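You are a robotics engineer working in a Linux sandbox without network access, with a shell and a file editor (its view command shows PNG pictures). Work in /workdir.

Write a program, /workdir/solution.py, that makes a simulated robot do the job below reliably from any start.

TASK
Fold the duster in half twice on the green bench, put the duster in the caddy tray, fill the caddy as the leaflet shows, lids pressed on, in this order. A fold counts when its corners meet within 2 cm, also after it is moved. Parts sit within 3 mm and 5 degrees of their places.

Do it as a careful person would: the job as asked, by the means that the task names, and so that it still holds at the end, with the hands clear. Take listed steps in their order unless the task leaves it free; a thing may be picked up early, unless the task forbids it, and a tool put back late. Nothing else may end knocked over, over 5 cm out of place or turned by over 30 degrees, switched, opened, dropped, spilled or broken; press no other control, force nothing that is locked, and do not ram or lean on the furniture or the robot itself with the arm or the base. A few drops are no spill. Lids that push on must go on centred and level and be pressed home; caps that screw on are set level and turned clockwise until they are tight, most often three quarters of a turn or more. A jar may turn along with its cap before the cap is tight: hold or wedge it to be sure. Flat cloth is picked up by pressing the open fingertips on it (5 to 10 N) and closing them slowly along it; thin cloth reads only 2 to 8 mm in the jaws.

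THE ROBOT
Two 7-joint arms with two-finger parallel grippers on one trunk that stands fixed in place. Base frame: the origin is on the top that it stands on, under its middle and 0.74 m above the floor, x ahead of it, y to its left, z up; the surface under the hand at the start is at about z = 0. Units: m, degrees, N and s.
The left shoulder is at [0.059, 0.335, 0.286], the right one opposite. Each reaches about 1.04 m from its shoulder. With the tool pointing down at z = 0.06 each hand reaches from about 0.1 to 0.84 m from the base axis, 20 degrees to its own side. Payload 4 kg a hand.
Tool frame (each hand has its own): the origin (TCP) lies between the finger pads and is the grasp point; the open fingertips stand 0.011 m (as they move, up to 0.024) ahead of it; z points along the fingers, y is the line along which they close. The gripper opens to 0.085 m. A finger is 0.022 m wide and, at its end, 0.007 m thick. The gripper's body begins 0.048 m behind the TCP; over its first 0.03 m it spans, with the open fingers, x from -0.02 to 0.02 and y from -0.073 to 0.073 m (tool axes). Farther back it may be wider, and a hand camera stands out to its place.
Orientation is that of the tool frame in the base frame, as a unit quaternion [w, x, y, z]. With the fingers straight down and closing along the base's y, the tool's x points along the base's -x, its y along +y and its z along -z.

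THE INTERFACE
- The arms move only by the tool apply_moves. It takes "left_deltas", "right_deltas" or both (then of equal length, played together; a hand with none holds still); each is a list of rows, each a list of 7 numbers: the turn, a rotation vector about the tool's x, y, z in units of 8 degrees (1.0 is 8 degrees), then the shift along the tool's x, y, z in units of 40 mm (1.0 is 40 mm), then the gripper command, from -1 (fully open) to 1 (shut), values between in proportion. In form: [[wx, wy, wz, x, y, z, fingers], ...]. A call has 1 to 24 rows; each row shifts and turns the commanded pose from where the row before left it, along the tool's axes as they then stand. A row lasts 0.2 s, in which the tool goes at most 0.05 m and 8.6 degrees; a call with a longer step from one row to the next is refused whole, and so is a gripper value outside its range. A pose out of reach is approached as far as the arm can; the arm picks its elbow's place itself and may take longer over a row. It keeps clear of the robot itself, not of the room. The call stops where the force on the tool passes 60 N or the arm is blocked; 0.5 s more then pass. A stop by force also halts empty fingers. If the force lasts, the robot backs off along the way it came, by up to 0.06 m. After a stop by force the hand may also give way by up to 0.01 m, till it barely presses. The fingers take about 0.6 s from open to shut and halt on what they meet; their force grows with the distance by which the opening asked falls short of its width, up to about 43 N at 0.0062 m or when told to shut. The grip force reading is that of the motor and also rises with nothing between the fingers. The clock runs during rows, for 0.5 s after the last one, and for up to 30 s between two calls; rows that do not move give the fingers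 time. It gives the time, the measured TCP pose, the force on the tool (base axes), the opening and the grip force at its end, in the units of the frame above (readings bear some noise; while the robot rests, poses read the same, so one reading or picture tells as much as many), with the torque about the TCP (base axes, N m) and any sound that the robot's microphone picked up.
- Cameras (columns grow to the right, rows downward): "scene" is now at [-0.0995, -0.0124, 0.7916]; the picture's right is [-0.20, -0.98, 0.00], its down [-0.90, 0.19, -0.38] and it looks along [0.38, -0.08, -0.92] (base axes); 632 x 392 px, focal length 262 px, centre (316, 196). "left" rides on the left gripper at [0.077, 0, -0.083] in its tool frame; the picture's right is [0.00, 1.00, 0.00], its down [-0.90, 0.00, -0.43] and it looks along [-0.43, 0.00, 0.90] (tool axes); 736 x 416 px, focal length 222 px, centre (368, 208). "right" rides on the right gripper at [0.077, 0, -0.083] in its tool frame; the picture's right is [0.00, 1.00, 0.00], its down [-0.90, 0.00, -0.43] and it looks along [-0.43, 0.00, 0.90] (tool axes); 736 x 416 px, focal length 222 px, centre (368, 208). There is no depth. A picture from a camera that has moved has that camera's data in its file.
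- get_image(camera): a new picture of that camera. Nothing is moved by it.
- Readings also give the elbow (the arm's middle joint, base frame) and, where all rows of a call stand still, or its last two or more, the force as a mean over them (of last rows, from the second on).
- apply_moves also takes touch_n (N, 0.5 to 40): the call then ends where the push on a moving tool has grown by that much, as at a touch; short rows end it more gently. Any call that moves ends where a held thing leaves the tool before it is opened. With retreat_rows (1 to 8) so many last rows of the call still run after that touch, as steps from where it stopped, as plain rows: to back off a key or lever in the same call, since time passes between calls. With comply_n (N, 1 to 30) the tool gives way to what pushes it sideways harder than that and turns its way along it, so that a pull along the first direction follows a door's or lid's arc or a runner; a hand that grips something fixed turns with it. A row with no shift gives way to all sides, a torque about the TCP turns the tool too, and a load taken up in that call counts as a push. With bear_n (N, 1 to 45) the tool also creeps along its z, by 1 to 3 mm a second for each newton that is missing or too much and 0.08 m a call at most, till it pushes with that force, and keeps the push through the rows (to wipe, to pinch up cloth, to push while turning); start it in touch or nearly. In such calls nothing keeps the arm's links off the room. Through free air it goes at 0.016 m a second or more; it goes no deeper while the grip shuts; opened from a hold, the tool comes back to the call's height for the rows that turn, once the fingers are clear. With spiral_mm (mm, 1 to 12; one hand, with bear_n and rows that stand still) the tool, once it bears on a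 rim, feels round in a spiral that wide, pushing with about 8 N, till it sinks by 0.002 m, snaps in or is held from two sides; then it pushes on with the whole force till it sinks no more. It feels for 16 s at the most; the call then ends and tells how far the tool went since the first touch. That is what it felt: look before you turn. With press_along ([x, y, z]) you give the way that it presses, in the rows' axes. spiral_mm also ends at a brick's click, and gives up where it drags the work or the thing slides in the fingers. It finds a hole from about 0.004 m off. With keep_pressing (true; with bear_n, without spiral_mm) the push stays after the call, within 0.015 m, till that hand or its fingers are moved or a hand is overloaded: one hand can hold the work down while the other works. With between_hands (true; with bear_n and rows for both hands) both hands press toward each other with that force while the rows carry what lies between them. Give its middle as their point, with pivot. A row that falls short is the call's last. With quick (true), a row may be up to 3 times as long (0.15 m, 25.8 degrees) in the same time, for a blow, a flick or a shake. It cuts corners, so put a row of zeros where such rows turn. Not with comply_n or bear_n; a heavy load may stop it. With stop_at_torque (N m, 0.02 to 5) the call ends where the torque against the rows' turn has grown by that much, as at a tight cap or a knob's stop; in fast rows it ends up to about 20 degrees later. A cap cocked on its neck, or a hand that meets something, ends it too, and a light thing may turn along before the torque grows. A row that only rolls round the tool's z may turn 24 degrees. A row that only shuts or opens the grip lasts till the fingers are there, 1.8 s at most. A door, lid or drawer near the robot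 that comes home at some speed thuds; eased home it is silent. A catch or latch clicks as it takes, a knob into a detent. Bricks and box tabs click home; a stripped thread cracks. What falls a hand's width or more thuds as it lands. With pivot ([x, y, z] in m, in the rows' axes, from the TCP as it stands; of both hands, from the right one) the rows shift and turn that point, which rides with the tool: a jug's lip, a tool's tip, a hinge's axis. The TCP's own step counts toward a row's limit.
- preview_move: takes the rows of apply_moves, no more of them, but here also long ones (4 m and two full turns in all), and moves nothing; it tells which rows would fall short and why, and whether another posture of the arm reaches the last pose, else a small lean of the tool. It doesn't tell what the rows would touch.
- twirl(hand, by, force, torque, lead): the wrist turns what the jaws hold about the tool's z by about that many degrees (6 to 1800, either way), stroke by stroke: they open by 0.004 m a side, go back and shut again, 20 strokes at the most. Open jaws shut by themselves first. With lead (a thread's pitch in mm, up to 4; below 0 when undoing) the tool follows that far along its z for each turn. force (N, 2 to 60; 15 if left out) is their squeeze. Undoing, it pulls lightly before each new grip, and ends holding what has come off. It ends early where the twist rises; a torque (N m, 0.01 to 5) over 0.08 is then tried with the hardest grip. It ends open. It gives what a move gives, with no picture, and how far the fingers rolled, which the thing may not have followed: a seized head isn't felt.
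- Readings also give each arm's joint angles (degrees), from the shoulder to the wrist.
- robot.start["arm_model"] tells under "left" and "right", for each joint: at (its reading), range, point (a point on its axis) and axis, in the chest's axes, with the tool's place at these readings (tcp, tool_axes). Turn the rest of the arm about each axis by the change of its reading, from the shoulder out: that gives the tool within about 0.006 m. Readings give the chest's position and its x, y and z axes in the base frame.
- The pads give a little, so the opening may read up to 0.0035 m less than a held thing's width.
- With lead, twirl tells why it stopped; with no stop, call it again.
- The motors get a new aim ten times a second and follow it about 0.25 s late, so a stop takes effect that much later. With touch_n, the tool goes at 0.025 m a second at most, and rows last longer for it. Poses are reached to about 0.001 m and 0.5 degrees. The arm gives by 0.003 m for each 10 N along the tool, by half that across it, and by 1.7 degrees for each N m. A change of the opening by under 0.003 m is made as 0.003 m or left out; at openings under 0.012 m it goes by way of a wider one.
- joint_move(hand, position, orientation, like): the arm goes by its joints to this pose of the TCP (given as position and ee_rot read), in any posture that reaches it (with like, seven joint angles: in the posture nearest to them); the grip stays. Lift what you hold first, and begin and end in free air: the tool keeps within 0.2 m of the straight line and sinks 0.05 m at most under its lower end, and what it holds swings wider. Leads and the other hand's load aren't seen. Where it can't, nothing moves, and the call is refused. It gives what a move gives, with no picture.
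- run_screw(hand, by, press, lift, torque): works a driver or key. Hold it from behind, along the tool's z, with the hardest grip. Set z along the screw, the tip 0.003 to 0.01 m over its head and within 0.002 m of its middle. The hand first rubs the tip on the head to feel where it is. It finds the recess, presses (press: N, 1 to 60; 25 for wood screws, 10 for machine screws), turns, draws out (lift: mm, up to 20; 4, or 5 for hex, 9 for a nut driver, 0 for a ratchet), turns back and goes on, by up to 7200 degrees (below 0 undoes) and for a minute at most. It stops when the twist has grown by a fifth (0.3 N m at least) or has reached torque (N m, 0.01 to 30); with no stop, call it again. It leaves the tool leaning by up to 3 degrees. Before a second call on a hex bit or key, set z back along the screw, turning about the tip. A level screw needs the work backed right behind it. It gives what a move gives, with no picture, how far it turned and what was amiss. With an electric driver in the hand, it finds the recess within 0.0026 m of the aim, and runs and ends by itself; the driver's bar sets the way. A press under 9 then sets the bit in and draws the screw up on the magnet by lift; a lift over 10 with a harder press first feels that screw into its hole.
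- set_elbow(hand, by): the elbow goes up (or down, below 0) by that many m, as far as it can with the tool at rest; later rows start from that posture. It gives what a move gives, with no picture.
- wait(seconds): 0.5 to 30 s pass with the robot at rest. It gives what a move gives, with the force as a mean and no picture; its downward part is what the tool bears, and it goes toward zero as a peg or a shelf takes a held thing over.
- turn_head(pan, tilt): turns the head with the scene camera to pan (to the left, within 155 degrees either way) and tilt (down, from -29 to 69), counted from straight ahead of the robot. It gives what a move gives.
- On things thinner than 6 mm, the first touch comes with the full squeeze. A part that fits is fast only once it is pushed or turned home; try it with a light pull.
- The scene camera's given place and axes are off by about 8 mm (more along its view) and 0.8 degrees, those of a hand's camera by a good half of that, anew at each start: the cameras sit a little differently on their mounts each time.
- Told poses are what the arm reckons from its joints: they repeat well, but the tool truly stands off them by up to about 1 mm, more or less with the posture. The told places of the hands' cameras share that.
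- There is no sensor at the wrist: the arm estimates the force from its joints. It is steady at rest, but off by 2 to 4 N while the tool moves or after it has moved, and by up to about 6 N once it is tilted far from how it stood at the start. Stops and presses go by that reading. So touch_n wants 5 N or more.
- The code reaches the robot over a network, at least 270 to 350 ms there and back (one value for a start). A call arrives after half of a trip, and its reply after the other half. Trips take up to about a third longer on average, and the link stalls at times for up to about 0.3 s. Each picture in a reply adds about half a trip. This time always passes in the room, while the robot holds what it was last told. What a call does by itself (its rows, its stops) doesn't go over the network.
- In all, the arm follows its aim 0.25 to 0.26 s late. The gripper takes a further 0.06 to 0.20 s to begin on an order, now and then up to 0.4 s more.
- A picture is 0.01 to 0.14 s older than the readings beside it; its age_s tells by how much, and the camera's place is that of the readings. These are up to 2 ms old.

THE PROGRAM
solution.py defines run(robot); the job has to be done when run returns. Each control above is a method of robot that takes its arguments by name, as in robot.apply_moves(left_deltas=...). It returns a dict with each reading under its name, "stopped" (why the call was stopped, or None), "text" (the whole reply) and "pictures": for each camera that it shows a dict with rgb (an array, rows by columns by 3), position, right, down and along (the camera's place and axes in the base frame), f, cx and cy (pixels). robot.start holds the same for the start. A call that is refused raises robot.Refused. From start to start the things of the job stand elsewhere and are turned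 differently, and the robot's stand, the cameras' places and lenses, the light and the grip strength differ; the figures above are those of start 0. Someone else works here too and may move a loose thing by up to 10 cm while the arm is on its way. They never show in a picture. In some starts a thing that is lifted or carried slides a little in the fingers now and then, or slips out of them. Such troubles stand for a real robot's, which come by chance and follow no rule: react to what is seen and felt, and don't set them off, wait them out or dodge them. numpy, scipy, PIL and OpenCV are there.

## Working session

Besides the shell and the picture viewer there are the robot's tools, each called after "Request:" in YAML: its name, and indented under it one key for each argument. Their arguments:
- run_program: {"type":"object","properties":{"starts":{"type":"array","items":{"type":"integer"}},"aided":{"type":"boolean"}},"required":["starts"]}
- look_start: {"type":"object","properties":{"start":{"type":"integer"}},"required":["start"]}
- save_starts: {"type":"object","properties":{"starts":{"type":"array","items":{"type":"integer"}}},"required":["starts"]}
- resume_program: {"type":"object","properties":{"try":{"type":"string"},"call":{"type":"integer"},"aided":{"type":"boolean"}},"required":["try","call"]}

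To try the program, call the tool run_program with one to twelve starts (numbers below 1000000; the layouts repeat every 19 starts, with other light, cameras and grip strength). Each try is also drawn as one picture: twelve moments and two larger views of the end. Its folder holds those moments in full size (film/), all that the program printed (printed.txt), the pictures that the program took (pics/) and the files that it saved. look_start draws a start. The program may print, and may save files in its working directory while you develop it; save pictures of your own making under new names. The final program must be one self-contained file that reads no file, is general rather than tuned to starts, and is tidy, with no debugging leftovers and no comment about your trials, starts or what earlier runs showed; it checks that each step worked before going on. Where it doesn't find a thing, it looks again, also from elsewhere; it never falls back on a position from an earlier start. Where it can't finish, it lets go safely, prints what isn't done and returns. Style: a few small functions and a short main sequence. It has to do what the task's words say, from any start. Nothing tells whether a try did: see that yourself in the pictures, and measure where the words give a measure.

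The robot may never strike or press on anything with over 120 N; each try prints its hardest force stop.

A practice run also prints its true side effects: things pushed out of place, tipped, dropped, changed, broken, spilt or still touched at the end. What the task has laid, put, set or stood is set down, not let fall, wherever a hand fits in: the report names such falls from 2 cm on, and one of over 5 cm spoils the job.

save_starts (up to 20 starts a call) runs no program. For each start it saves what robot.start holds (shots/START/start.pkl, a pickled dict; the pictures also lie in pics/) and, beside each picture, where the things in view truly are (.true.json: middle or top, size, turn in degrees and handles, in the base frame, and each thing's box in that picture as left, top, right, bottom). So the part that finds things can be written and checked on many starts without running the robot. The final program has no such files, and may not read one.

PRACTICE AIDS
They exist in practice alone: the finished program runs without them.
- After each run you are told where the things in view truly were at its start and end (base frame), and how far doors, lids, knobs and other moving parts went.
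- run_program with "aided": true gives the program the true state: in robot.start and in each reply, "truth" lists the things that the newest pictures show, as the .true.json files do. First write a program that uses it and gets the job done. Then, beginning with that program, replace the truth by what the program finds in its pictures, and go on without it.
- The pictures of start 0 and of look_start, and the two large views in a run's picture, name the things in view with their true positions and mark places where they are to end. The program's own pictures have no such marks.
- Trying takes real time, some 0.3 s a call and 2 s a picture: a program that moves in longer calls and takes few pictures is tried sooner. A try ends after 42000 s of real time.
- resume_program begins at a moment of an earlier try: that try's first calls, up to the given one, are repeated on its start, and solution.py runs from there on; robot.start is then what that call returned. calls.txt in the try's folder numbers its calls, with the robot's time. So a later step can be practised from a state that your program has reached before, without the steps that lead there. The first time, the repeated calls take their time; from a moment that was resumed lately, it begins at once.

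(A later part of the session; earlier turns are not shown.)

Request:
run_program:
  starts: [0,1,2,3,5,7,12,13,14,15,16,18]
  aided: true

```text
start 0: the program ran to its end; ended at 278 s after 116 calls; force stops 0; side effects: none; picture: runs/023_start0/film.png
truly, at the start (base frame, m): duster middle [0.365, 0.42, 0.017], its own corners [[0.29, 0.347, 0.012], [0.268, 0.432, 0.014], [0.429, 0.43, 0.001], [0.409, 0.327, 0.001]], 25% lying open; green bench top [0.375, -0.085, 0.0], turned 90.0 degrees; caddy tray top [0.415, -0.028, 0.018], turned 90.0 degrees; small oil bottle middle [0.147, -0.386, 0.015], turned -90.0 degrees; small cleaner bottle middle [0.269, -0.431, 0.015], turned 180.0 degrees; small cream bottle middle [0.278, -0.203, 0.053], turned 119.0 degrees; polish tin middle [0.195, 0.052, 0.022], turned -177.0 degrees; polish tin middle [0.272, -0.048, 0.026], turned 83.0 degrees; shine brush middle [0.187, -0.301, 0.023], turned 127.0 degrees; polish knob middle [0.357, -0.447, 0.014], turned -37.0 degrees; polish lid middle [0.466, -0.357, 0.017], turned 21.0 degrees; polish lid middle [0.201, -0.122, 0.016], turned -10.0 degrees; care caddy middle [0.415, -0.107, 0.026], turned -90.0 degrees; caddy board middle [0.365, -0.155, 0.006], turned -90.0 degrees; caddy leaflet middle [0.664, -0.065, 0.133], turned -93.0 degrees
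truly, at the end (base frame, m): duster middle [0.412, 0.284, 0.009], its own corners [[0.481, 0.319, 0.001], [0.509, 0.233, 0.001], [0.492, 0.196, 0.001], [0.467, 0.231, 0.001]], 32% lying open; green bench top [0.375, -0.085, 0.0], turned 90.0 degrees; caddy tray top [0.415, -0.028, 0.018], turned 90.0 degrees; small oil bottle middle [0.147, -0.386, 0.015], turned -90.0 degrees; small cleaner bottle middle [0.269, -0.431, 0.015], turned 180.0 degrees; small cream bottle middle [0.278, -0.203, 0.053], turned 119.0 degrees; polish tin middle [0.195, 0.052, 0.022], turned -177.0 degrees; polish tin middle [0.272, -0.048, 0.026], turned 83.0 degrees; shine brush middle [0.187, -0.301, 0.023], turned 127.0 degrees; polish knob middle [0.357, -0.447, 0.014], turned -37.0 degrees; polish lid middle [0.466, -0.357, 0.017], turned 21.0 degrees; polish lid middle [0.201, -0.122, 0.016], turned -10.0 degrees; care caddy middle [0.415, -0.107, 0.026], turned -90.0 degrees; caddy board middle [0.365, -0.155, 0.006], turned -90.0 degrees; caddy leaflet middle [0.664, -0.065, 0.133], turned -93.0 degrees
truly, parts that move: brown mailer right inner wall turns from 90 (shut) to 0 (open) degrees: 0 at the start, 0 to 0 on the way, 0 at the end; brown mailer right wall top turns from 90 (shut) to 0 (open) degrees: 0 at the start, 0 to 0 on the way, 0 at the end; brown mailer right outer wall turns from 90 (shut) to 0 (open) degrees: -0 at the start, -0 to -0 on the way, -0 at the end; brown mailer right lid wing turns from 90 (shut) to 0 (open) degrees: 0 at the start, 0 to 0 on the way, 0 at the end

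start 1: the program ran to its end; ended at 338 s after 172 calls; force stops 0; side effects: none; picture: runs/023_start1/film.png
truly, at the start (base frame, m): duster middle [0.391, 0.361, 0.022], its own corners [[0.322, 0.299, 0.005], [0.308, 0.387, 0.001], [0.439, 0.337, 0.025], [0.438, 0.268, 0.001]], 20% lying open; green bench top [0.325, -0.135, 0.0], turned 90.0 degrees; caddy tray top [0.365, -0.078, 0.018], turned 90.0 degrees; small oil bottle middle [0.414, -0.489, 0.015], turned 2.0 degrees; small cleaner bottle middle [0.264, -0.383, 0.053], turned -104.0 degrees; small cream bottle middle [0.31, -0.395, 0.053], turned -90.0 degrees; polish tin middle [0.184, 0.043, 0.021], turned -31.0 degrees; polish tin middle [0.175, -0.051, 0.026], turned -46.0 degrees; shine brush middle [0.185, -0.407, 0.028], turned -102.0 degrees; polish knob middle [0.26, -0.432, 0.035], turned 76.0 degrees; polish lid middle [0.192, -0.315, 0.017], turned -172.0 degrees; polish lid middle [0.178, -0.169, 0.017], turned -65.0 degrees; caddy leaflet middle [0.593, -0.259, 0.133], turned -90.0 degrees; care caddy middle [0.365, -0.157, 0.026], turned -90.0 degrees; caddy board middle [0.315, -0.205, 0.006], turned -90.0 degrees
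truly, at the end (base frame, m): duster middle [0.423, 0.212, 0.004], its own corners [[0.498, 0.149, 0.002], [0.5, 0.148, 0.003], [0.499, 0.142, 0.01], [0.482, 0.142, 0.002]], 26% lying open; green bench top [0.325, -0.135, 0.0], turned 90.0 degrees; caddy tray top [0.365, -0.078, 0.018], turned 90.0 degrees; small cleaner bottle middle [0.264, -0.383, 0.053], turned -104.0 degrees; small cream bottle middle [0.31, -0.395, 0.053], turned -90.0 degrees; polish tin middle [0.184, 0.043, 0.021], turned -31.0 degrees; polish tin middle [0.175, -0.051, 0.026], turned -46.0 degrees; shine brush middle [0.185, -0.407, 0.028], turned -102.0 degrees; polish knob middle [0.26, -0.432, 0.035], turned 76.0 degrees; polish lid middle [0.192, -0.315, 0.017], turned -172.0 degrees; polish lid middle [0.178, -0.169, 0.017], turned -65.0 degrees; care caddy middle [0.365, -0.157, 0.026], turned -90.0 degrees; caddy board middle [0.315, -0.205, 0.006], turned -90.0 degrees; caddy leaflet middle [0.593, -0.259, 0.133], turned -90.0 degrees; leather coin purse middle [0.355, 0.546, 0.008], turned -4.0 degrees; balm tin middle [0.225, 0.546, 0.008], turned -85.0 degrees
truly, parts that move: brown mailer right inner wall turns from 90 (shut) to 0 (open) degrees: 0 at the start, 0 to 0 on the way, 0 at the end; brown mailer right wall top turns from 90 (shut) to 0 (open) degrees: 0 at the start, 0 to 0 on the way, 0 at the end; brown mailer right outer wall turns from 90 (shut) to 0 (open) degrees: -0 at the start, -0 to -0 on the way, -0 at the end; brown mailer right lid wing turns from 90 (shut) to 0 (open) degrees: 0 at the start, 0 to 0 on the way, 0 at the end

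start 2: the program ran to its end; ended at 315 s after 124 calls; force stops 0; side effects: none; picture: runs/023_start2/film.png
truly, at the start (base frame, m): duster middle [0.385, 0.302, 0.017], its own corners [[0.294, 0.245, 0.001], [0.292, 0.323, 0.018], [0.478, 0.327, 0.001], [0.452, 0.223, 0.001]], 25% lying open; green bench top [0.375, -0.185, 0.0], turned 90.0 degrees; caddy tray top [0.415, -0.128, 0.018], turned 90.0 degrees; small oil bottle middle [0.335, -0.545, 0.015], turned -1.0 degrees; small cleaner bottle middle [0.305, -0.423, 0.053], turned 77.0 degrees; small cream bottle middle [0.383, -0.432, 0.053], turned -52.0 degrees; polish tin middle [0.213, -0.021, 0.026], turned -177.0 degrees; polish tin middle [0.192, -0.111, 0.021], turned 115.0 degrees; shine brush middle [0.234, -0.507, 0.023], turned 149.0 degrees; polish knob middle [0.413, -0.547, 0.014], turned -157.0 degrees; polish lid middle [0.26, -0.311, 0.017], turned -22.0 degrees; polish lid middle [0.225, -0.192, 0.017], turned -95.0 degrees; care caddy middle [0.415, -0.207, 0.026], turned -90.0 degrees; caddy board middle [0.365, -0.255, 0.006], turned -90.0 degrees; caddy leaflet middle [0.648, -0.245, 0.133], turned -89.0 degrees
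truly, at the end (base frame, m): duster middle [0.415, -0.124, 0.028], its own corners [[0.458, -0.129, 0.019], [0.498, -0.164, 0.021], [0.482, -0.205, 0.019], [0.458, -0.205, 0.02]], 27% lying open; green bench top [0.375, -0.185, 0.0], turned 90.0 degrees; caddy tray top [0.415, -0.128, 0.018], turned 90.0 degrees; small oil bottle middle [0.335, -0.545, 0.015], turned -1.0 degrees; small cleaner bottle middle [0.305, -0.423, 0.053], turned 77.0 degrees; small cream bottle middle [0.383, -0.432, 0.053], turned -52.0 degrees; polish tin middle [0.213, -0.021, 0.026], turned -176.0 degrees; polish tin middle [0.192, -0.111, 0.021], turned 115.0 degrees; shine brush middle [0.234, -0.507, 0.023], turned 149.0 degrees; polish knob middle [0.413, -0.547, 0.014], turned -157.0 degrees; polish lid middle [0.26, -0.311, 0.017], turned -22.0 degrees; polish lid middle [0.225, -0.192, 0.017], turned -94.0 degrees; care caddy middle [0.415, -0.207, 0.026], turned -90.0 degrees; caddy board middle [0.365, -0.255, 0.006], turned -90.0 degrees; caddy leaflet middle [0.648, -0.245, 0.133], turned -89.0 degrees
truly, parts that move: brown mailer right inner wall turns from 90 (shut) to 0 (open) degrees: 0 at the start, 0 to 0 on the way, 0 at the end; brown mailer right wall top turns from 90 (shut) to 0 (open) degrees: 0 at the start, 0 to 0 on the way, 0 at the end; brown mailer right lid wing turns from 90 (shut) to 0 (open) degrees: 0 at the start, 0 to 0 on the way, 0 at the end

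start 3: the program ran to its end; ended at 269 s after 117 calls; force stops 0; side effects: none; picture: runs/023_start3/film.png
truly, at the start (base frame, m): duster middle [0.337, 0.361, 0.019], its own corners [[0.265, 0.293, 0.001], [0.25, 0.381, 0.011], [0.421, 0.375, 0.001], [0.403, 0.288, 0.001]], 23% lying open; green bench top [0.325, -0.135, 0.0], turned 90.0 degrees; caddy tray top [0.365, -0.078, 0.018], turned 90.0 degrees; small oil bottle middle [0.47, -0.489, 0.015], turned 2.0 degrees; small cleaner bottle middle [0.212, -0.481, 0.015], turned 0.0 degrees; small cream bottle middle [0.443, -0.368, 0.053], turned 72.0 degrees; polish tin middle [0.2, -0.01, 0.026], turned -90.0 degrees; polish tin middle [0.171, -0.096, 0.026], turned 12.0 degrees; shine brush middle [0.178, -0.351, 0.028], turned -77.0 degrees; polish knob middle [0.381, -0.396, 0.035], turned -117.0 degrees; polish lid middle [0.2, -0.267, 0.017], turned 90.0 degrees; polish lid middle [0.166, -0.17, 0.017], turned 173.0 degrees; care caddy middle [0.365, -0.157, 0.026], turned -90.0 degrees; caddy board middle [0.315, -0.205, 0.006], turned -90.0 degrees; caddy leaflet middle [0.616, -0.127, 0.133], turned -89.0 degrees
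truly, at the end (base frame, m): duster middle [0.427, 0.205, 0.005], its own corners [[0.486, 0.283, 0.001], [0.493, 0.283, 0.001], [0.523, 0.225, 0.002], [0.521, 0.227, 0.001]], 29% lying open; green bench top [0.325, -0.135, 0.0], turned 90.0 degrees; caddy tray top [0.365, -0.078, 0.018], turned 90.0 degrees; small oil bottle middle [0.47, -0.489, 0.015], turned 2.0 degrees; small cream bottle middle [0.443, -0.368, 0.053], turned 72.0 degrees; polish tin middle [0.2, -0.01, 0.026], turned -90.0 degrees; polish tin middle [0.171, -0.096, 0.026], turned 12.0 degrees; shine brush middle [0.178, -0.351, 0.028], turned -77.0 degrees; polish knob middle [0.381, -0.396, 0.035], turned -117.0 degrees; polish lid middle [0.2, -0.267, 0.017], turned 90.0 degrees; polish lid middle [0.166, -0.17, 0.017], turned 173.0 degrees; care caddy middle [0.365, -0.157, 0.026], turned -90.0 degrees; caddy board middle [0.315, -0.205, 0.006], turned -90.0 degrees; caddy leaflet middle [0.616, -0.127, 0.133], turned -89.0 degrees
truly, parts that move: brown mailer right inner wall turns from 90 (shut) to 0 (open) degrees: 0 at the start, 0 to 0 on the way, 0 at the end; brown mailer right wall top turns from 90 (shut) to 0 (open) degrees: 0 at the start, 0 to 0 on the way, 0 at the end; brown mailer right outer wall turns from 90 (shut) to 0 (open) degrees: -0 at the start, -0 to -0 on the way, -0 at the end; brown mailer right back ear turns from 90 (shut) to 0 (open) degrees: 0 at the start, 0 to 0 on the way, 0 at the end

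start 5: the program ran to its end; ended at 342 s after 176 calls; force stops 0; side effects: none; picture: runs/023_start5/film.png
truly, at the start (base frame, m): duster middle [0.403, 0.285, 0.016], its own corners [[0.307, 0.26, 0.001], [0.335, 0.347, 0.01], [0.473, 0.258, 0.001], [0.415, 0.185, 0.001]], 25% lying open; green bench top [0.375, -0.185, 0.0], turned 90.0 degrees; caddy tray top [0.415, -0.128, 0.018], turned 90.0 degrees; small oil bottle middle [0.269, -0.388, 0.053], turned 101.0 degrees; small cleaner bottle middle [0.571, -0.509, 0.015], turned -112.0 degrees; small cream bottle middle [0.47, -0.549, 0.015], turned -179.0 degrees; polish tin middle [0.208, -0.05, 0.026], turned -23.0 degrees; polish tin middle [0.192, -0.128, 0.021], turned -96.0 degrees; shine brush middle [0.194, -0.45, 0.025], turned 162.0 degrees; polish knob middle [0.315, -0.553, 0.014], turned -170.0 degrees; polish lid middle [0.228, -0.31, 0.017], turned 36.0 degrees; polish lid middle [0.25, -0.231, 0.017], turned 90.0 degrees; caddy leaflet middle [0.666, -0.244, 0.133], turned -91.0 degrees; care caddy middle [0.415, -0.207, 0.026], turned -90.0 degrees; caddy board middle [0.365, -0.255, 0.006], turned -90.0 degrees
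truly, at the end (base frame, m): duster middle [0.422, 0.162, 0.004], its own corners [[0.492, 0.096, 0.003], [0.497, 0.098, 0.003], [0.499, 0.092, 0.004], [0.481, 0.089, 0.001]], 26% lying open; green bench top [0.375, -0.185, 0.0], turned 90.0 degrees; caddy tray top [0.415, -0.128, 0.018], turned 90.0 degrees; small oil bottle middle [0.269, -0.388, 0.053], turned 101.0 degrees; small cleaner bottle middle [0.571, -0.509, 0.015], turned -112.0 degrees; small cream bottle middle [0.47, -0.549, 0.015], turned -179.0 degrees; polish tin middle [0.208, -0.05, 0.026], turned -23.0 degrees; polish tin middle [0.192, -0.128, 0.021], turned -96.0 degrees; shine brush middle [0.194, -0.45, 0.025], turned 162.0 degrees; polish knob middle [0.315, -0.553, 0.014], turned -170.0 degrees; polish lid middle [0.228, -0.31, 0.017], turned 36.0 degrees; polish lid middle [0.25, -0.231, 0.017], turned 90.0 degrees; care caddy middle [0.415, -0.207, 0.026], turned -90.0 degrees; caddy board middle [0.365, -0.255, 0.006], turned -90.0 degrees; caddy leaflet middle [0.666, -0.244, 0.133], turned -91.0 degrees; leather coin purse middle [0.405, 0.496, 0.008], turned -4.0 degrees
truly, parts that move: brown mailer right inner wall turns from 90 (shut) to 0 (open) degrees: 0 at the start, 0 to 0 on the way, 0 at the end; brown mailer right wall top turns from 90 (shut) to 0 (open) degrees: 0 at the start, 0 to 0 on the way, 0 at the end

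start 7: the program ran to its end; ended at 304 s after 125 calls; force stops 0; side effects: none; picture: runs/023_start7/film.png
truly, at the start (base frame, m): duster middle [0.412, 0.358, 0.016], its own corners [[0.336, 0.304, 0.001], [0.322, 0.392, 0.011], [0.485, 0.348, 0.001], [0.445, 0.264, 0.001]], 25% lying open; green bench top [0.375, -0.085, 0.0], turned 90.0 degrees; caddy tray top [0.415, -0.028, 0.018], turned 90.0 degrees; small oil bottle middle [0.386, -0.407, 0.041], turned -50.0 degrees; small cleaner bottle middle [0.522, -0.345, 0.053], turned -94.0 degrees; small cream bottle middle [0.328, -0.431, 0.015], turned 0.0 degrees; polish tin middle [0.231, 0.093, 0.021], turned -31.0 degrees; polish tin middle [0.213, -0.015, 0.026], turned -40.0 degrees; shine brush middle [0.209, -0.311, 0.028], turned 47.0 degrees; polish knob middle [0.218, -0.386, 0.035], turned -31.0 degrees; polish lid middle [0.25, -0.217, 0.017], turned 90.0 degrees; polish lid middle [0.25, -0.131, 0.017], turned 90.0 degrees; care caddy middle [0.415, -0.107, 0.026], turned -90.0 degrees; caddy board middle [0.365, -0.155, 0.006], turned -90.0 degrees; caddy leaflet middle [0.648, -0.082, 0.133], turned -92.0 degrees
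truly, at the end (base frame, m): duster middle [0.421, -0.042, 0.03], its own corners [[0.482, 0.034, 0.019], [0.481, 0.036, 0.02], [0.504, -0.022, 0.023], [0.469, -0.02, 0.019]], 27% lying open; green bench top [0.375, -0.085, 0.0], turned 90.0 degrees; caddy tray top [0.415, -0.028, 0.018], turned 90.0 degrees; small oil bottle middle [0.386, -0.407, 0.041], turned -50.0 degrees; small cleaner bottle middle [0.522, -0.345, 0.053], turned -94.0 degrees; small cream bottle middle [0.328, -0.431, 0.015], turned 0.0 degrees; polish tin middle [0.231, 0.093, 0.021], turned -31.0 degrees; polish tin middle [0.213, -0.015, 0.026], turned -40.0 degrees; shine brush middle [0.209, -0.311, 0.028], turned 47.0 degrees; polish knob middle [0.218, -0.386, 0.035], turned -31.0 degrees; polish lid middle [0.25, -0.217, 0.017], turned 90.0 degrees; polish lid middle [0.25, -0.131, 0.017], turned 90.0 degrees; care caddy middle [0.415, -0.107, 0.026], turned -90.0 degrees; caddy board middle [0.365, -0.155, 0.006], turned -90.0 degrees; caddy leaflet middle [0.648, -0.082, 0.133], turned -92.0 degrees
truly, parts that move: brown mailer right inner wall turns from 90 (shut) to 0 (open) degrees: 0 at the start, 0 to 0 on the way, 0 at the end; brown mailer right wall top turns from 90 (shut) to 0 (open) degrees: 0 at the start, 0 to 0 on the way, 0 at the end; brown mailer right lid wing turns from 90 (shut) to 0 (open) degrees: 0 at the start, 0 to 0 on the way, 0 at the end

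start 12: the program ran to its end; ended at 398 s after 168 calls; force stops 0; side effects: none; picture: runs/023_start12/film.png
truly, at the start (base frame, m): duster middle [0.398, 0.289, 0.018], its own corners [[0.33, 0.22, 0.01], [0.308, 0.315, 0.005], [0.453, 0.268, 0.025], [0.455, 0.212, 0.001]], 21% lying open; green bench top [0.375, -0.185, 0.0], turned 90.0 degrees; caddy tray top [0.415, -0.128, 0.018], turned 90.0 degrees; small oil bottle middle [0.221, -0.546, 0.015], turned 180.0 degrees; small cleaner bottle middle [0.499, -0.549, 0.015], turned -180.0 degrees; small cream bottle middle [0.346, -0.538, 0.015], turned 178.0 degrees; polish tin middle [0.25, -0.06, 0.026], turned -90.0 degrees; polish tin middle [0.25, -0.145, 0.026], turned -90.0 degrees; shine brush middle [0.237, -0.427, 0.028], turned -90.0 degrees; polish knob middle [0.409, -0.53, 0.014], turned 6.0 degrees; polish lid middle [0.218, -0.314, 0.017], turned 170.0 degrees; polish lid middle [0.219, -0.219, 0.017], turned 100.0 degrees; caddy leaflet middle [0.649, -0.196, 0.133], turned -88.0 degrees; caddy board middle [0.365, -0.255, 0.006], turned -90.0 degrees; care caddy middle [0.415, -0.207, 0.026], turned -90.0 degrees
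truly, at the end (base frame, m): duster middle [0.414, -0.131, 0.025], its own corners [[0.502, -0.082, 0.019], [0.486, -0.073, 0.019], [0.463, -0.06, 0.02], [0.494, -0.065, 0.02]], 26% lying open; green bench top [0.375, -0.185, 0.0], turned 90.0 degrees; caddy tray top [0.415, -0.128, 0.018], turned 90.0 degrees; small oil bottle middle [0.221, -0.546, 0.015], turned 180.0 degrees; small cleaner bottle middle [0.499, -0.549, 0.015], turned -180.0 degrees; small cream bottle middle [0.346, -0.538, 0.015], turned 178.0 degrees; polish tin middle [0.25, -0.06, 0.026], turned -90.0 degrees; polish tin middle [0.25, -0.145, 0.026], turned -90.0 degrees; shine brush middle [0.237, -0.427, 0.028], turned -90.0 degrees; polish knob middle [0.409, -0.53, 0.014], turned 6.0 degrees; polish lid middle [0.218, -0.314, 0.017], turned 170.0 degrees; polish lid middle [0.219, -0.219, 0.017], turned 100.0 degrees; care caddy middle [0.415, -0.207, 0.026], turned -90.0 degrees; caddy board middle [0.365, -0.255, 0.006], turned -90.0 degrees; caddy leaflet middle [0.649, -0.196, 0.133], turned -88.0 degrees
truly, parts that move: brown mailer right outer wall turns from 90 (shut) to 0 (open) degrees: -0 at the start, -0 to -0 on the way, -0 at the end; brown mailer right lid wing turns from 90 (shut) to 0 (open) degrees: 0 at the start, 0 to 0 on the way, 0 at the end; brown mailer right inner wall turns from 90 (shut) to 0 (open) degrees: 0 at the start, 0 to 0 on the way, 0 at the end; brown mailer right wall top turns from 90 (shut) to 0 (open) degrees: 0 at the start, 0 to 0 on the way, 0 at the end

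start 13: the program ran to its end; ended at 344 s after 173 calls; force stops 0; side effects: none; picture: runs/023_start13/film.png
truly, at the start (base frame, m): duster middle [0.453, 0.41, 0.02], its own corners [[0.364, 0.356, 0.011], [0.371, 0.443, 0.003], [0.518, 0.391, 0.001], [0.481, 0.317, 0.001]], 21% lying open; green bench top [0.375, -0.085, 0.0], turned 90.0 degrees; caddy tray top [0.415, -0.028, 0.018], turned 90.0 degrees; small oil bottle middle [0.475, -0.372, 0.053], turned 134.0 degrees; small cleaner bottle middle [0.365, -0.335, 0.053], turned 68.0 degrees; small cream bottle middle [0.164, -0.337, 0.015], turned 89.0 degrees; polish tin middle [0.271, 0.028, 0.026], turned -87.0 degrees; polish tin middle [0.195, 0.014, 0.022], turned -17.0 degrees; shine brush middle [0.276, -0.332, 0.028], turned 4.0 degrees; polish knob middle [0.318, -0.459, 0.014], turned 170.0 degrees; polish lid middle [0.25, -0.217, 0.017], turned 90.0 degrees; polish lid middle [0.215, -0.116, 0.017], turned -87.0 degrees; caddy leaflet middle [0.65, -0.174, 0.133], turned -89.0 degrees; care caddy middle [0.415, -0.107, 0.026], turned -90.0 degrees; caddy board middle [0.365, -0.155, 0.006], turned -90.0 degrees
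truly, at the end (base frame, m): duster middle [0.422, 0.262, 0.004], its own corners [[0.487, 0.336, 0.001], [0.497, 0.32, 0.007], [0.498, 0.324, 0.005], [0.491, 0.333, 0.004]], 26% lying open; green bench top [0.375, -0.085, 0.0], turned 90.0 degrees; caddy tray top [0.415, -0.028, 0.018], turned 90.0 degrees; small oil bottle middle [0.475, -0.372, 0.053], turned 134.0 degrees; small cleaner bottle middle [0.365, -0.335, 0.053], turned 68.0 degrees; small cream bottle middle [0.164, -0.337, 0.015], turned 89.0 degrees; polish tin middle [0.271, 0.028, 0.026], turned -87.0 degrees; polish tin middle [0.195, 0.014, 0.022], turned -17.0 degrees; shine brush middle [0.276, -0.332, 0.028], turned 4.0 degrees; polish knob middle [0.318, -0.459, 0.014], turned 170.0 degrees; polish lid middle [0.25, -0.217, 0.017], turned 90.0 degrees; polish lid middle [0.215, -0.116, 0.017], turned -87.0 degrees; care caddy middle [0.415, -0.107, 0.026], turned -90.0 degrees; caddy board middle [0.365, -0.155, 0.006], turned -90.0 degrees; caddy leaflet middle [0.65, -0.174, 0.133], turned -89.0 degrees; leather coin purse middle [0.405, 0.596, 0.008], turned -4.0 degrees
truly, parts that move: brown mailer right inner wall turns from 90 (shut) to 0 (open) degrees: 0 at the start, 0 to 0 on the way, 0 at the end; brown mailer right wall top turns from 90 (shut) to 0 (open) degrees: 0 at the start, 0 to 0 on the way, 0 at the end; brown mailer right outer wall turns from 90 (shut) to 0 (open) degrees: -0 at the start, -0 to -0 on the way, -0 at the end

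start 14: the program ran to its end; ended at 335 s after 139 calls; force stops 0; side effects: none; picture: runs/023_start14/film.png
truly, at the start (base frame, m): duster middle [0.422, 0.319, 0.019], its own corners [[0.34, 0.262, 0.001], [0.331, 0.354, 0.009], [0.495, 0.312, 0.001], [0.468, 0.227, 0.001]], 25% lying open; green bench top [0.375, -0.185, 0.0], turned 90.0 degrees; caddy tray top [0.415, -0.128, 0.018], turned 90.0 degrees; small oil bottle middle [0.413, -0.546, 0.015], turned 0.0 degrees; small cleaner bottle middle [0.236, -0.42, 0.053], turned -17.0 degrees; small cream bottle middle [0.351, -0.425, 0.053], turned -45.0 degrees; polish tin middle [0.24, -0.041, 0.026], turned 76.0 degrees; polish tin middle [0.248, -0.127, 0.026], turned 31.0 degrees; polish knob middle [0.283, -0.546, 0.014], turned 8.0 degrees; polish lid middle [0.217, -0.323, 0.017], turned 165.0 degrees; polish lid middle [0.261, -0.221, 0.017], turned 140.0 degrees; care caddy middle [0.415, -0.207, 0.026], turned -90.0 degrees; caddy board middle [0.365, -0.255, 0.006], turned -90.0 degrees; caddy leaflet middle [0.671, -0.16, 0.133], turned -92.0 degrees
truly, at the end (base frame, m): duster middle [0.411, -0.136, 0.023], its own corners [[0.486, -0.2, 0.019], [0.488, -0.204, 0.02], [0.466, -0.22, 0.019], [0.463, -0.211, 0.02]], 27% lying open; green bench top [0.375, -0.185, 0.0], turned 90.0 degrees; caddy tray top [0.415, -0.128, 0.018], turned 90.0 degrees; small oil bottle middle [0.413, -0.546, 0.015], turned 0.0 degrees; small cleaner bottle middle [0.236, -0.42, 0.053], turned -17.0 degrees; small cream bottle middle [0.351, -0.425, 0.053], turned -45.0 degrees; polish tin middle [0.24, -0.041, 0.026], turned 76.0 degrees; polish tin middle [0.248, -0.127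, 0.026], turned 31.0 degrees; shine brush middle [0.191, -0.473, 0.024], turned -3.0 degrees; polish knob middle [0.283, -0.546, 0.014], turned 8.0 degrees; polish lid middle [0.217, -0.323, 0.017], turned 165.0 degrees; polish lid middle [0.261, -0.221, 0.017], turned 140.0 degrees; care caddy middle [0.415, -0.207, 0.026], turned -90.0 degrees; caddy board middle [0.365, -0.255, 0.006], turned -90.0 degrees; caddy leaflet middle [0.671, -0.16, 0.133], turned -92.0 degrees
truly, parts that move: brown mailer right inner wall turns from 90 (shut) to 0 (open) degrees: 0 at the start, 0 to 0 on the way, 0 at the end; brown mailer right wall top turns from 90 (shut) to 0 (open) degrees: 0 at the start, 0 to 0 on the way, 0 at the end; brown mailer right outer wall turns from 90 (shut) to 0 (open) degrees: -0 at the start, -0 to -0 on the way, -0 at the end; brown mailer right lid wing turns from 90 (shut) to 0 (open) degrees: 0 at the start, 0 to 0 on the way, 0 at the end

start 15: the program ran to its end; ended at 286 s after 117 calls; force stops 0; side effects: none; picture: runs/023_start15/film.png
truly, at the start (base frame, m): duster middle [0.378, 0.254, 0.018], its own corners [[0.296, 0.187, 0.016], [0.28, 0.258, 0.017], [0.452, 0.273, 0.001], [0.41, 0.158, 0.001]], 23% lying open; green bench top [0.375, -0.185, 0.0], turned 90.0 degrees; caddy tray top [0.415, -0.128, 0.018], turned 90.0 degrees; small oil bottle middle [0.379, -0.531, 0.015], turned 0.0 degrees; small cleaner bottle middle [0.29, -0.478, 0.053], turned 20.0 degrees; small cream bottle middle [0.436, -0.457, 0.053], turned -20.0 degrees; polish tin middle [0.234, -0.023, 0.026], turned 66.0 degrees; polish tin middle [0.25, -0.145, 0.026], turned -90.0 degrees; shine brush middle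 [0.19, -0.52, 0.014], turned 147.0 degrees; polish knob middle [0.138, -0.385, 0.014], turned -101.0 degrees; polish lid middle [0.192, -0.311, 0.013], turned -6.0 degrees; polish lid middle [0.25, -0.218, 0.017], turned -4.0 degrees; care caddy middle [0.415, -0.207, 0.026], turned -90.0 degrees; caddy board middle [0.365, -0.255, 0.006], turned -90.0 degrees; caddy leaflet middle [0.654, -0.172, 0.133], turned -89.0 degrees
truly, at the end (base frame, m): duster middle [0.41, 0.189, 0.006], its own corners [[0.502, 0.224, 0.001], [0.516, 0.153, 0.001], [0.492, 0.096, 0.005], [0.465, 0.139, 0.001]], 34% lying open; green bench top [0.375, -0.185, 0.0], turned 90.0 degrees; caddy tray top [0.415, -0.128, 0.018], turned 90.0 degrees; small oil bottle middle [0.379, -0.531, 0.015], turned 0.0 degrees; small cleaner bottle middle [0.29, -0.478, 0.053], turned 20.0 degrees; small cream bottle middle [0.436, -0.457, 0.053], turned -20.0 degrees; polish tin middle [0.234, -0.023, 0.026], turned 66.0 degrees; polish tin middle [0.25, -0.145, 0.026], turned -90.0 degrees; shine brush middle [0.19, -0.52, 0.014], turned 147.0 degrees; polish lid middle [0.192, -0.311, 0.013], turned -6.0 degrees; polish lid middle [0.25, -0.218, 0.017], turned -4.0 degrees; care caddy middle [0.415, -0.207, 0.026], turned -90.0 degrees; caddy board middle [0.365, -0.255, 0.006], turned -90.0 degrees; caddy leaflet middle [0.654, -0.172, 0.133], turned -89.0 degrees
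truly, parts that move: brown mailer right inner wall turns from 90 (shut) to 0 (open) degrees: 0 at the start, 0 to 0 on the way, 0 at the end; brown mailer right wall top turns from 90 (shut) to 0 (open) degrees: 0 at the start, 0 to 0 on the way, 0 at the end; brown mailer right lid wing turns from 90 (shut) to 0 (open) degrees: 0 at the start, 0 to 0 on the way, 0 at the end

start 16: the program ran to its end; ended at 395 s after 164 calls; force stops 0; side effects: none; picture: runs/023_start16/film.png
truly, at the start (base frame, m): duster middle [0.372, 0.397, 0.021], its own corners [[0.32, 0.367, 0.001], [0.292, 0.436, 0.003], [0.402, 0.368, 0.029], [0.413, 0.305, 0.001]], 20% lying open; green bench top [0.375, -0.085, 0.0], turned 90.0 degrees; caddy tray top [0.415, -0.028, 0.018], turned 90.0 degrees; small oil bottle middle [0.309, -0.325, 0.053], turned 101.0 degrees; small cleaner bottle middle [0.486, -0.442, 0.015], turned -179.0 degrees; small cream bottle middle [0.36, -0.345, 0.053], turned -90.0 degrees; polish tin middle [0.196, 0.053, 0.023], turned 125.0 degrees; polish tin middle [0.25, -0.045, 0.026], turned -90.0 degrees; shine brush middle [0.206, -0.399, 0.025], turned 26.0 degrees; polish knob middle [0.363, -0.438, 0.014], turned -10.0 degrees; polish lid middle [0.25, -0.217, 0.017], turned 90.0 degrees; polish lid middle [0.226, -0.139, 0.017], turned -116.0 degrees; care caddy middle [0.415, -0.107, 0.026], turned -90.0 degrees; caddy board middle [0.365, -0.155, 0.006], turned -90.0 degrees; caddy leaflet middle [0.663, -0.095, 0.133], turned -87.0 degrees
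truly, at the end (base frame, m): duster middle [0.42, -0.029, 0.023], its own corners [[0.488, 0.045, 0.02], [0.482, 0.045, 0.019], [0.488, 0.044, 0.021], [0.501, 0.019, 0.019]], 27% lying open; green bench top [0.375, -0.085, 0.0], turned 90.0 degrees; caddy tray top [0.415, -0.028, 0.018], turned 90.0 degrees; small oil bottle middle [0.309, -0.325, 0.053], turned 101.0 degrees; small cleaner bottle middle [0.486, -0.442, 0.015], turned -179.0 degrees; small cream bottle middle [0.36, -0.345, 0.053], turned -90.0 degrees; polish tin middle [0.196, 0.053, 0.023], turned 125.0 degrees; polish tin middle [0.25, -0.045, 0.026], turned -90.0 degrees; shine brush middle [0.206, -0.399, 0.025], turned 26.0 degrees; polish knob middle [0.363, -0.438, 0.014], turned -10.0 degrees; polish lid middle [0.25, -0.217, 0.017], turned 90.0 degrees; polish lid middle [0.226, -0.139, 0.017], turned -116.0 degrees; care caddy middle [0.415, -0.107, 0.026], turned -90.0 degrees; caddy board middle [0.365, -0.155, 0.006], turned -90.0 degrees; caddy leaflet middle [0.663, -0.095, 0.133], turned -87.0 degrees
truly, parts that move: brown mailer right inner wall turns from 90 (shut) to 0 (open) degrees: 0 at the start, 0 to 0 on the way, 0 at the end; brown mailer right lid wing turns from 90 (shut) to 0 (open) degrees: 0 at the start, 0 to 0 on the way, 0 at the end; brown mailer right wall top turns from 90 (shut) to 0 (open) degrees: 0 at the start, 0 to 0 on the way, 0 at the end

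start 18: the program ran to its end; ended at 467 s after 213 calls; force stops 0; side effects: none; picture: runs/023_start18/film.png
truly, at the start (base frame, m): duster middle [0.341, 0.354, 0.02], its own corners [[0.29, 0.325, 0.001], [0.259, 0.388, 0.008], [0.353, 0.327, 0.05], [0.395, 0.26, 0.001]], 20% lying open; green bench top [0.375, -0.135, 0.0], turned 90.0 degrees; caddy tray top [0.415, -0.078, 0.018], turned 90.0 degrees; small oil bottle middle [0.391, -0.481, 0.015], turned 0.0 degrees; small cleaner bottle middle [0.509, -0.429, 0.053], turned -2.0 degrees; small cream bottle middle [0.413, -0.37, 0.053], turned 23.0 degrees; polish tin middle [0.219, -0.016, 0.026], turned 172.0 degrees; polish tin middle [0.211, -0.095, 0.026], turned 57.0 degrees; shine brush middle [0.2, -0.347, 0.027], turned -177.0 degrees; polish knob middle [0.297, -0.395, 0.035], turned -90.0 degrees; polish lid middle [0.25, -0.267, 0.017], turned 90.0 degrees; polish lid middle [0.207, -0.188, 0.017], turned 166.0 degrees; caddy leaflet middle [0.671, -0.203, 0.133], turned -87.0 degrees; care caddy middle [0.415, -0.157, 0.026], turned -90.0 degrees; caddy board middle [0.365, -0.205, 0.006], turned -90.0 degrees
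truly, at the end (base frame, m): duster middle [0.423, 0.215, 0.005], its own corners [[0.482, 0.293, 0.001], [0.497, 0.282, 0.01], [0.499, 0.282, 0.008], [0.488, 0.283, 0.002]], 26% lying open; polish tin middle [0.219, -0.016, 0.026], turned 172.0 degrees; polish tin middle [0.211, -0.095, 0.026], turned 57.0 degrees; polish knob middle [0.297, -0.395, 0.035], turned -90.0 degrees; leather coin purse middle [0.405, 0.546, 0.008], turned -4.0 degrees; care caddy middle [0.415, -0.157, 0.026], turned -90.0 degrees; caddy board middle [0.365, -0.205, 0.006], turned -90.0 degrees
truly, parts that move: brown mailer right inner wall turns from 90 (shut) to 0 (open) degrees: 0 at the start, 0 to 0 on the way, 0 at the end; brown mailer right wall top turns from 90 (shut) to 0 (open) degrees: 0 at the start, 0 to 0 on the way, 0 at the end; brown mailer right outer wall turns from 90 (shut) to 0 (open) degrees: -0 at the start, -0 to -0 on the way, -0 at the end; brown mailer right lid wing turns from 90 (shut) to 0 (open) degrees: 0 at the start, 0 to 0 on the way, 0 at the end
```

```bash
cd /workdir; for s in 0 1 2 3 5 7; do echo "== $s"; dev/lg.sh 023 $s 190 | grep -E "^[0-9]+ \{|VIEW|TROUBLE|END|CRASH|pinched [0-9]+ \[\(|call|regrip|no room"; done
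```

```text
== 0
0 {'stow_inset': 0.009,'stow_open': 0.035,'top': 1}
VIEW 32 t 77 L None [378,527] [167,107,160,176] bl [29,2,16,2] w 17 hem 41 open 0.25 3h3 2-54
VIEW 45 t 100 L None [516,446] open 0.59 0h4 3h3 1h3
  pinched 54 [(0.0035,7),(0.0026,9)]
VIEW 68 t 158 L None [437,463] [289,240,295,254] bl [1,7,2,3] w 8 hem 9 open 0.84 off [37,34,1,2] z[1,1,1,2]
  pinched 77 [(0.0026,3),(0.0026,3)]
VIEW 91 t 214 L 2 [469,455] [147,297,146,296] bl [6,1,1,1] w 2 hem 7 open 0.5 GAP [11,16] z[1,1,1,3]
  pinched 100 [(0.0045,6),(0.0026,15)]
VIEW 114 t 274 L None [416,385] [162,163,179,167] bl [4,12,21,20] w 21 hem 18 open 0.32 3-128 2h2 0-41 0-83
== 1
1 {'stow_inset': 0.014,'stow_open': 0.045,'top': 1}
VIEW 29 t 66 L None [396,513] [27,188,217,151] bl [0,2,45,15] w 18 hem 46 open 0.2 3h1 1-8
VIEW 43 t 90 L None [495,445] [192,246,164,298] bl [14,29,15,25] w 19 hem 30 open 0.48 0h1 3-86 3h1 1h2
  pinched 52 [(0.0023,9),(0.0064,12)]
VIEW 66 t 148 L None [433,443] [286,248,295,269] bl [6,0,2,5] w 14 hem 5 open 0.86 off [18,40,1,2] z[16,1,5,1]
  pinched 75 [(0.0023,3),(0.0023,3)]
VIEW 89 t 199 L 2 [467,449] [146,296,147,296] bl [5,1,0,1] w 2 hem 5 open 0.51 GAP [7,8] z[1,1,6,1]
  pinched 98 [(0.0041,6),(0.0064,6)]
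VIEW 112 t 259 L 4 [421,370] [151,154,150,155] bl [4,4,3,4] w 1 hem 8 open 0.26 GAP 19 [[-1,7,2],[1,6,3],[0,0,10],[-17,0,2]]
TROUBLE the arms cannot work together there
VIEW 123 t 272 L 4 [421,370] [151,154,150,155] bl [4,3,3,3] w 1 hem 8 open 0.26 GAP 19 [[-1,7,2],[1,6,3],[0,0,10],[-17,0,2]]
TROUBLE the arms cannot work together there
VIEW 134 t 287 L 4 [421,370] [151,154,150,155] bl [4,3,3,3] w 1 hem 8 open 0.26 GAP 19 [[-1,7,2],[1,6,3],[0,0,10],[-17,0,2]]
TROUBLE the arms cannot work together there
VIEW 145 t 301 L 4 [421,370] [151,154,150,155] bl [4,4,3,3] w 1 hem 8 open 0.26 GAP 19 [[-1,7,2],[1,6,3],[0,0,10],[-17,0,2]]
TROUBLE the arms cannot work together there
VIEW 155 t 313 L 4 [421,370] [151,154,150,155] bl [4,3,3,4] w 1 hem 8 open 0.26 GAP 19 [[-1,7,2],[1,6,3],[0,0,10],[-17,0,2]]
TROUBLE the arms cannot work together there
VIEW 165 t 326 L 4 [421,370] [151,154,150,155] bl [4,3,3,3] w 1 hem 8 open 0.26 GAP 19 [[-1,7,2],[1,6,3],[0,0,10],[-17,0,2]]
TROUBLE the arms cannot work together there
END the duster is not folded and in the tray
== 2
2 {'stow': 'keep','top': 1}
VIEW 30 t 73 L None [393,508] [136,148,161,161] bl [3,27,14,1] w 29 hem 40 open 0.25 0-7 3h1 2-40
VIEW 44 t 98 L None [504,449] [201,282,173,270] bl [21,30,8,10] w 22 hem 6 open 0.59 0h3 3-37 3h1 1h1
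  pinched 54 [(0.0026,8),(0.0026,9)]
VIEW 68 t 159 L None [442,458] [275,259,297,250] bl [3,1,5,5] w 5 hem 6 open 0.83 off [25,34,2,2] z[2,1,1,1]
  pinched 77 [(0.0026,3),(0.0019,3)]
VIEW 91 t 210 L 2 [470,451] [148,290,142,297] bl [6,3,5,5] w 7 hem 5 open 0.5 GAP [19,10] z[1,1,1,2]
  pinched 100 [(0.0048,6),(0.0026,6)]
  regrip [0.0045,0.0019]
VIEW 122 t 311 L 4 [412,80] [150,168,163,163] bl [4,3,9,9] w 9 hem 11 open 0.27 GAP 80 [[-24,76,19],[16,41,21],[0,0,19],[-24,0,20]]
== 3
3 {'stow_inset': 0.009,'stow_open': 0.035,'top': -1}
VIEW 33 t 76 L None [347,518] open 0.23 3h1 2-30 1-49
VIEW 46 t 99 L None [484,432] [192,278,153,291] bl [19,35,14,2] w 25 hem 23 open 0.54 0-39 0h2 3-59 3h2 1h2
  pinched 55 [(0.0047,10),(0.0015,12)]
VIEW 69 t 157 L None [441,455] [280,257,296,245] bl [6,0,4,4] w 3 hem 6 open 0.83 off [26,40,1,3] z[1,1,1,1]
  pinched 78 [(0.0025,3),(0.0025,3)]
VIEW 92 t 206 L 2 [468,374] [147,301,150,292] bl [1,7,6,2] w 3 hem 8 open 0.5 GAP [7,5] z[2,2,1,1]
  pinched 101 [(0.0025,6),(0.0036,6)]
VIEW 115 t 265 L None [424,365] [151,178,168,150] bl [2,5,28,9] w 23 hem 24 open 0.29 GAP 69 [[-37,58,1],[-30,58,1],[0,0,2],[-2,2,1]]
== 5
5 {'stow_inset': 0.014,'stow_open': 0.045,'top': 1}
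VIEW 31 t 85 L None [414,486] [153,158,118,154] bl [4,19,8,16] w 27 hem 23 open 0.25 0-24 3-2
VIEW 45 t 108 L None [516,433] [221,266,160,256] bl [8,24,32,1] w 26 hem 10 open 0.55 0h2 3h1 1h1
  pinched 54 [(0.0024,4),(0.0024,5)]
VIEW 68 t 158 L None [440,458] [281,250,296,253] bl [3,1,3,5] w 7 hem 8 open 0.83 off [30,31,2,3] z[1,1,1,2]
  pinched 77 [(0.0024,3),(0.0024,3)]
VIEW 91 t 208 L 2 [469,448] [148,291,145,298] bl [6,2,1,3] w 3 hem 5 open 0.5 GAP [13,8] z[1,1,1,4]
  pinched 100 [(0.006,6),(0.0048,6)]
VIEW 114 t 265 L 4 [421,369] [151,153,149,153] bl [3,5,4,3] w 1 hem 7 open 0.26 GAP 18 [[-7,4,3],[-2,6,3],[0,0,4],[-18,-3,1]]
TROUBLE the arms cannot work together there
VIEW 125 t 278 L 4 [421,369] [151,153,148,153] bl [3,5,4,3] w 1 hem 7 open 0.26 GAP 18 [[-7,4,3],[-2,6,3],[0,0,4],[-18,-3,1]]
TROUBLE the arms cannot work together there
VIEW 136 t 291 L 4 [421,369] [152,153,149,153] bl [3,4,4,3] w 1 hem 7 open 0.26 GAP 18 [[-7,4,3],[-2,6,3],[0,0,4],[-18,-3,1]]
TROUBLE the arms cannot work together there
VIEW 147 t 304 L 4 [421,370] [151,153,149,153] bl [3,4,5,3] w 1 hem 7 open 0.26 GAP 18 [[-7,4,3],[-2,6,3],[0,0,4],[-18,-3,1]]
TROUBLE the arms cannot work together there
VIEW 158 t 318 L 4 [421,369] [152,153,148,154] bl [3,5,4,3] w 1 hem 7 open 0.26 GAP 18 [[-7,4,3],[-2,6,3],[0,0,4],[-18,-3,1]]
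TROUBLE the arms cannot work together there
VIEW 169 t 331 L 4 [421,369] [152,153,148,154] bl [3,5,4,3] w 1 hem 7 open 0.26 GAP 18 [[-7,4,3],[-2,6,3],[0,0,4],[-18,-3,1]]
TROUBLE the arms cannot work together there
END the duster is not folded and in the tray
== 7
7 {'stow': 'keep','top': -1}
VIEW 32 t 77 L None [424,460] [218,98,135,207] bl [71,8,15,5] w 25 hem 38 open 0.25 0-12 3h2 2-52
VIEW 46 t 101 L None [511,421] [196,278,161,262] bl [12,35,30,1] w 25 hem 6 open 0.53 0h2 3h1 1h2
  pinched 55 [(0.0037,9),(0.006,12)]
VIEW 69 t 163 L None [437,455] [288,248,297,255] bl [1,5,3,3] w 5 hem 6 open 0.84 off [35,25,1,2] z[1,1,1,3]
  pinched 78 [(0.0023,3),(0.0023,3)]
VIEW 92 t 215 L 2 [471,379] [148,299,148,297] bl [0,6,5,4] w 2 hem 8 open 0.5 GAP [15,7] z[1,13,1,1]
  pinched 101 [(0.0023,6),(0.0064,6)]
  regrip [0.0023,0.0053]
VIEW 123 t 300 L None [410,71] [150,166,168,155] bl [1,8,8,9] w 17 hem 15 open 0.27 GAP 62 [[-22,56,19],[-23,58,20],[0,0,23],[-35,2,19]]
```

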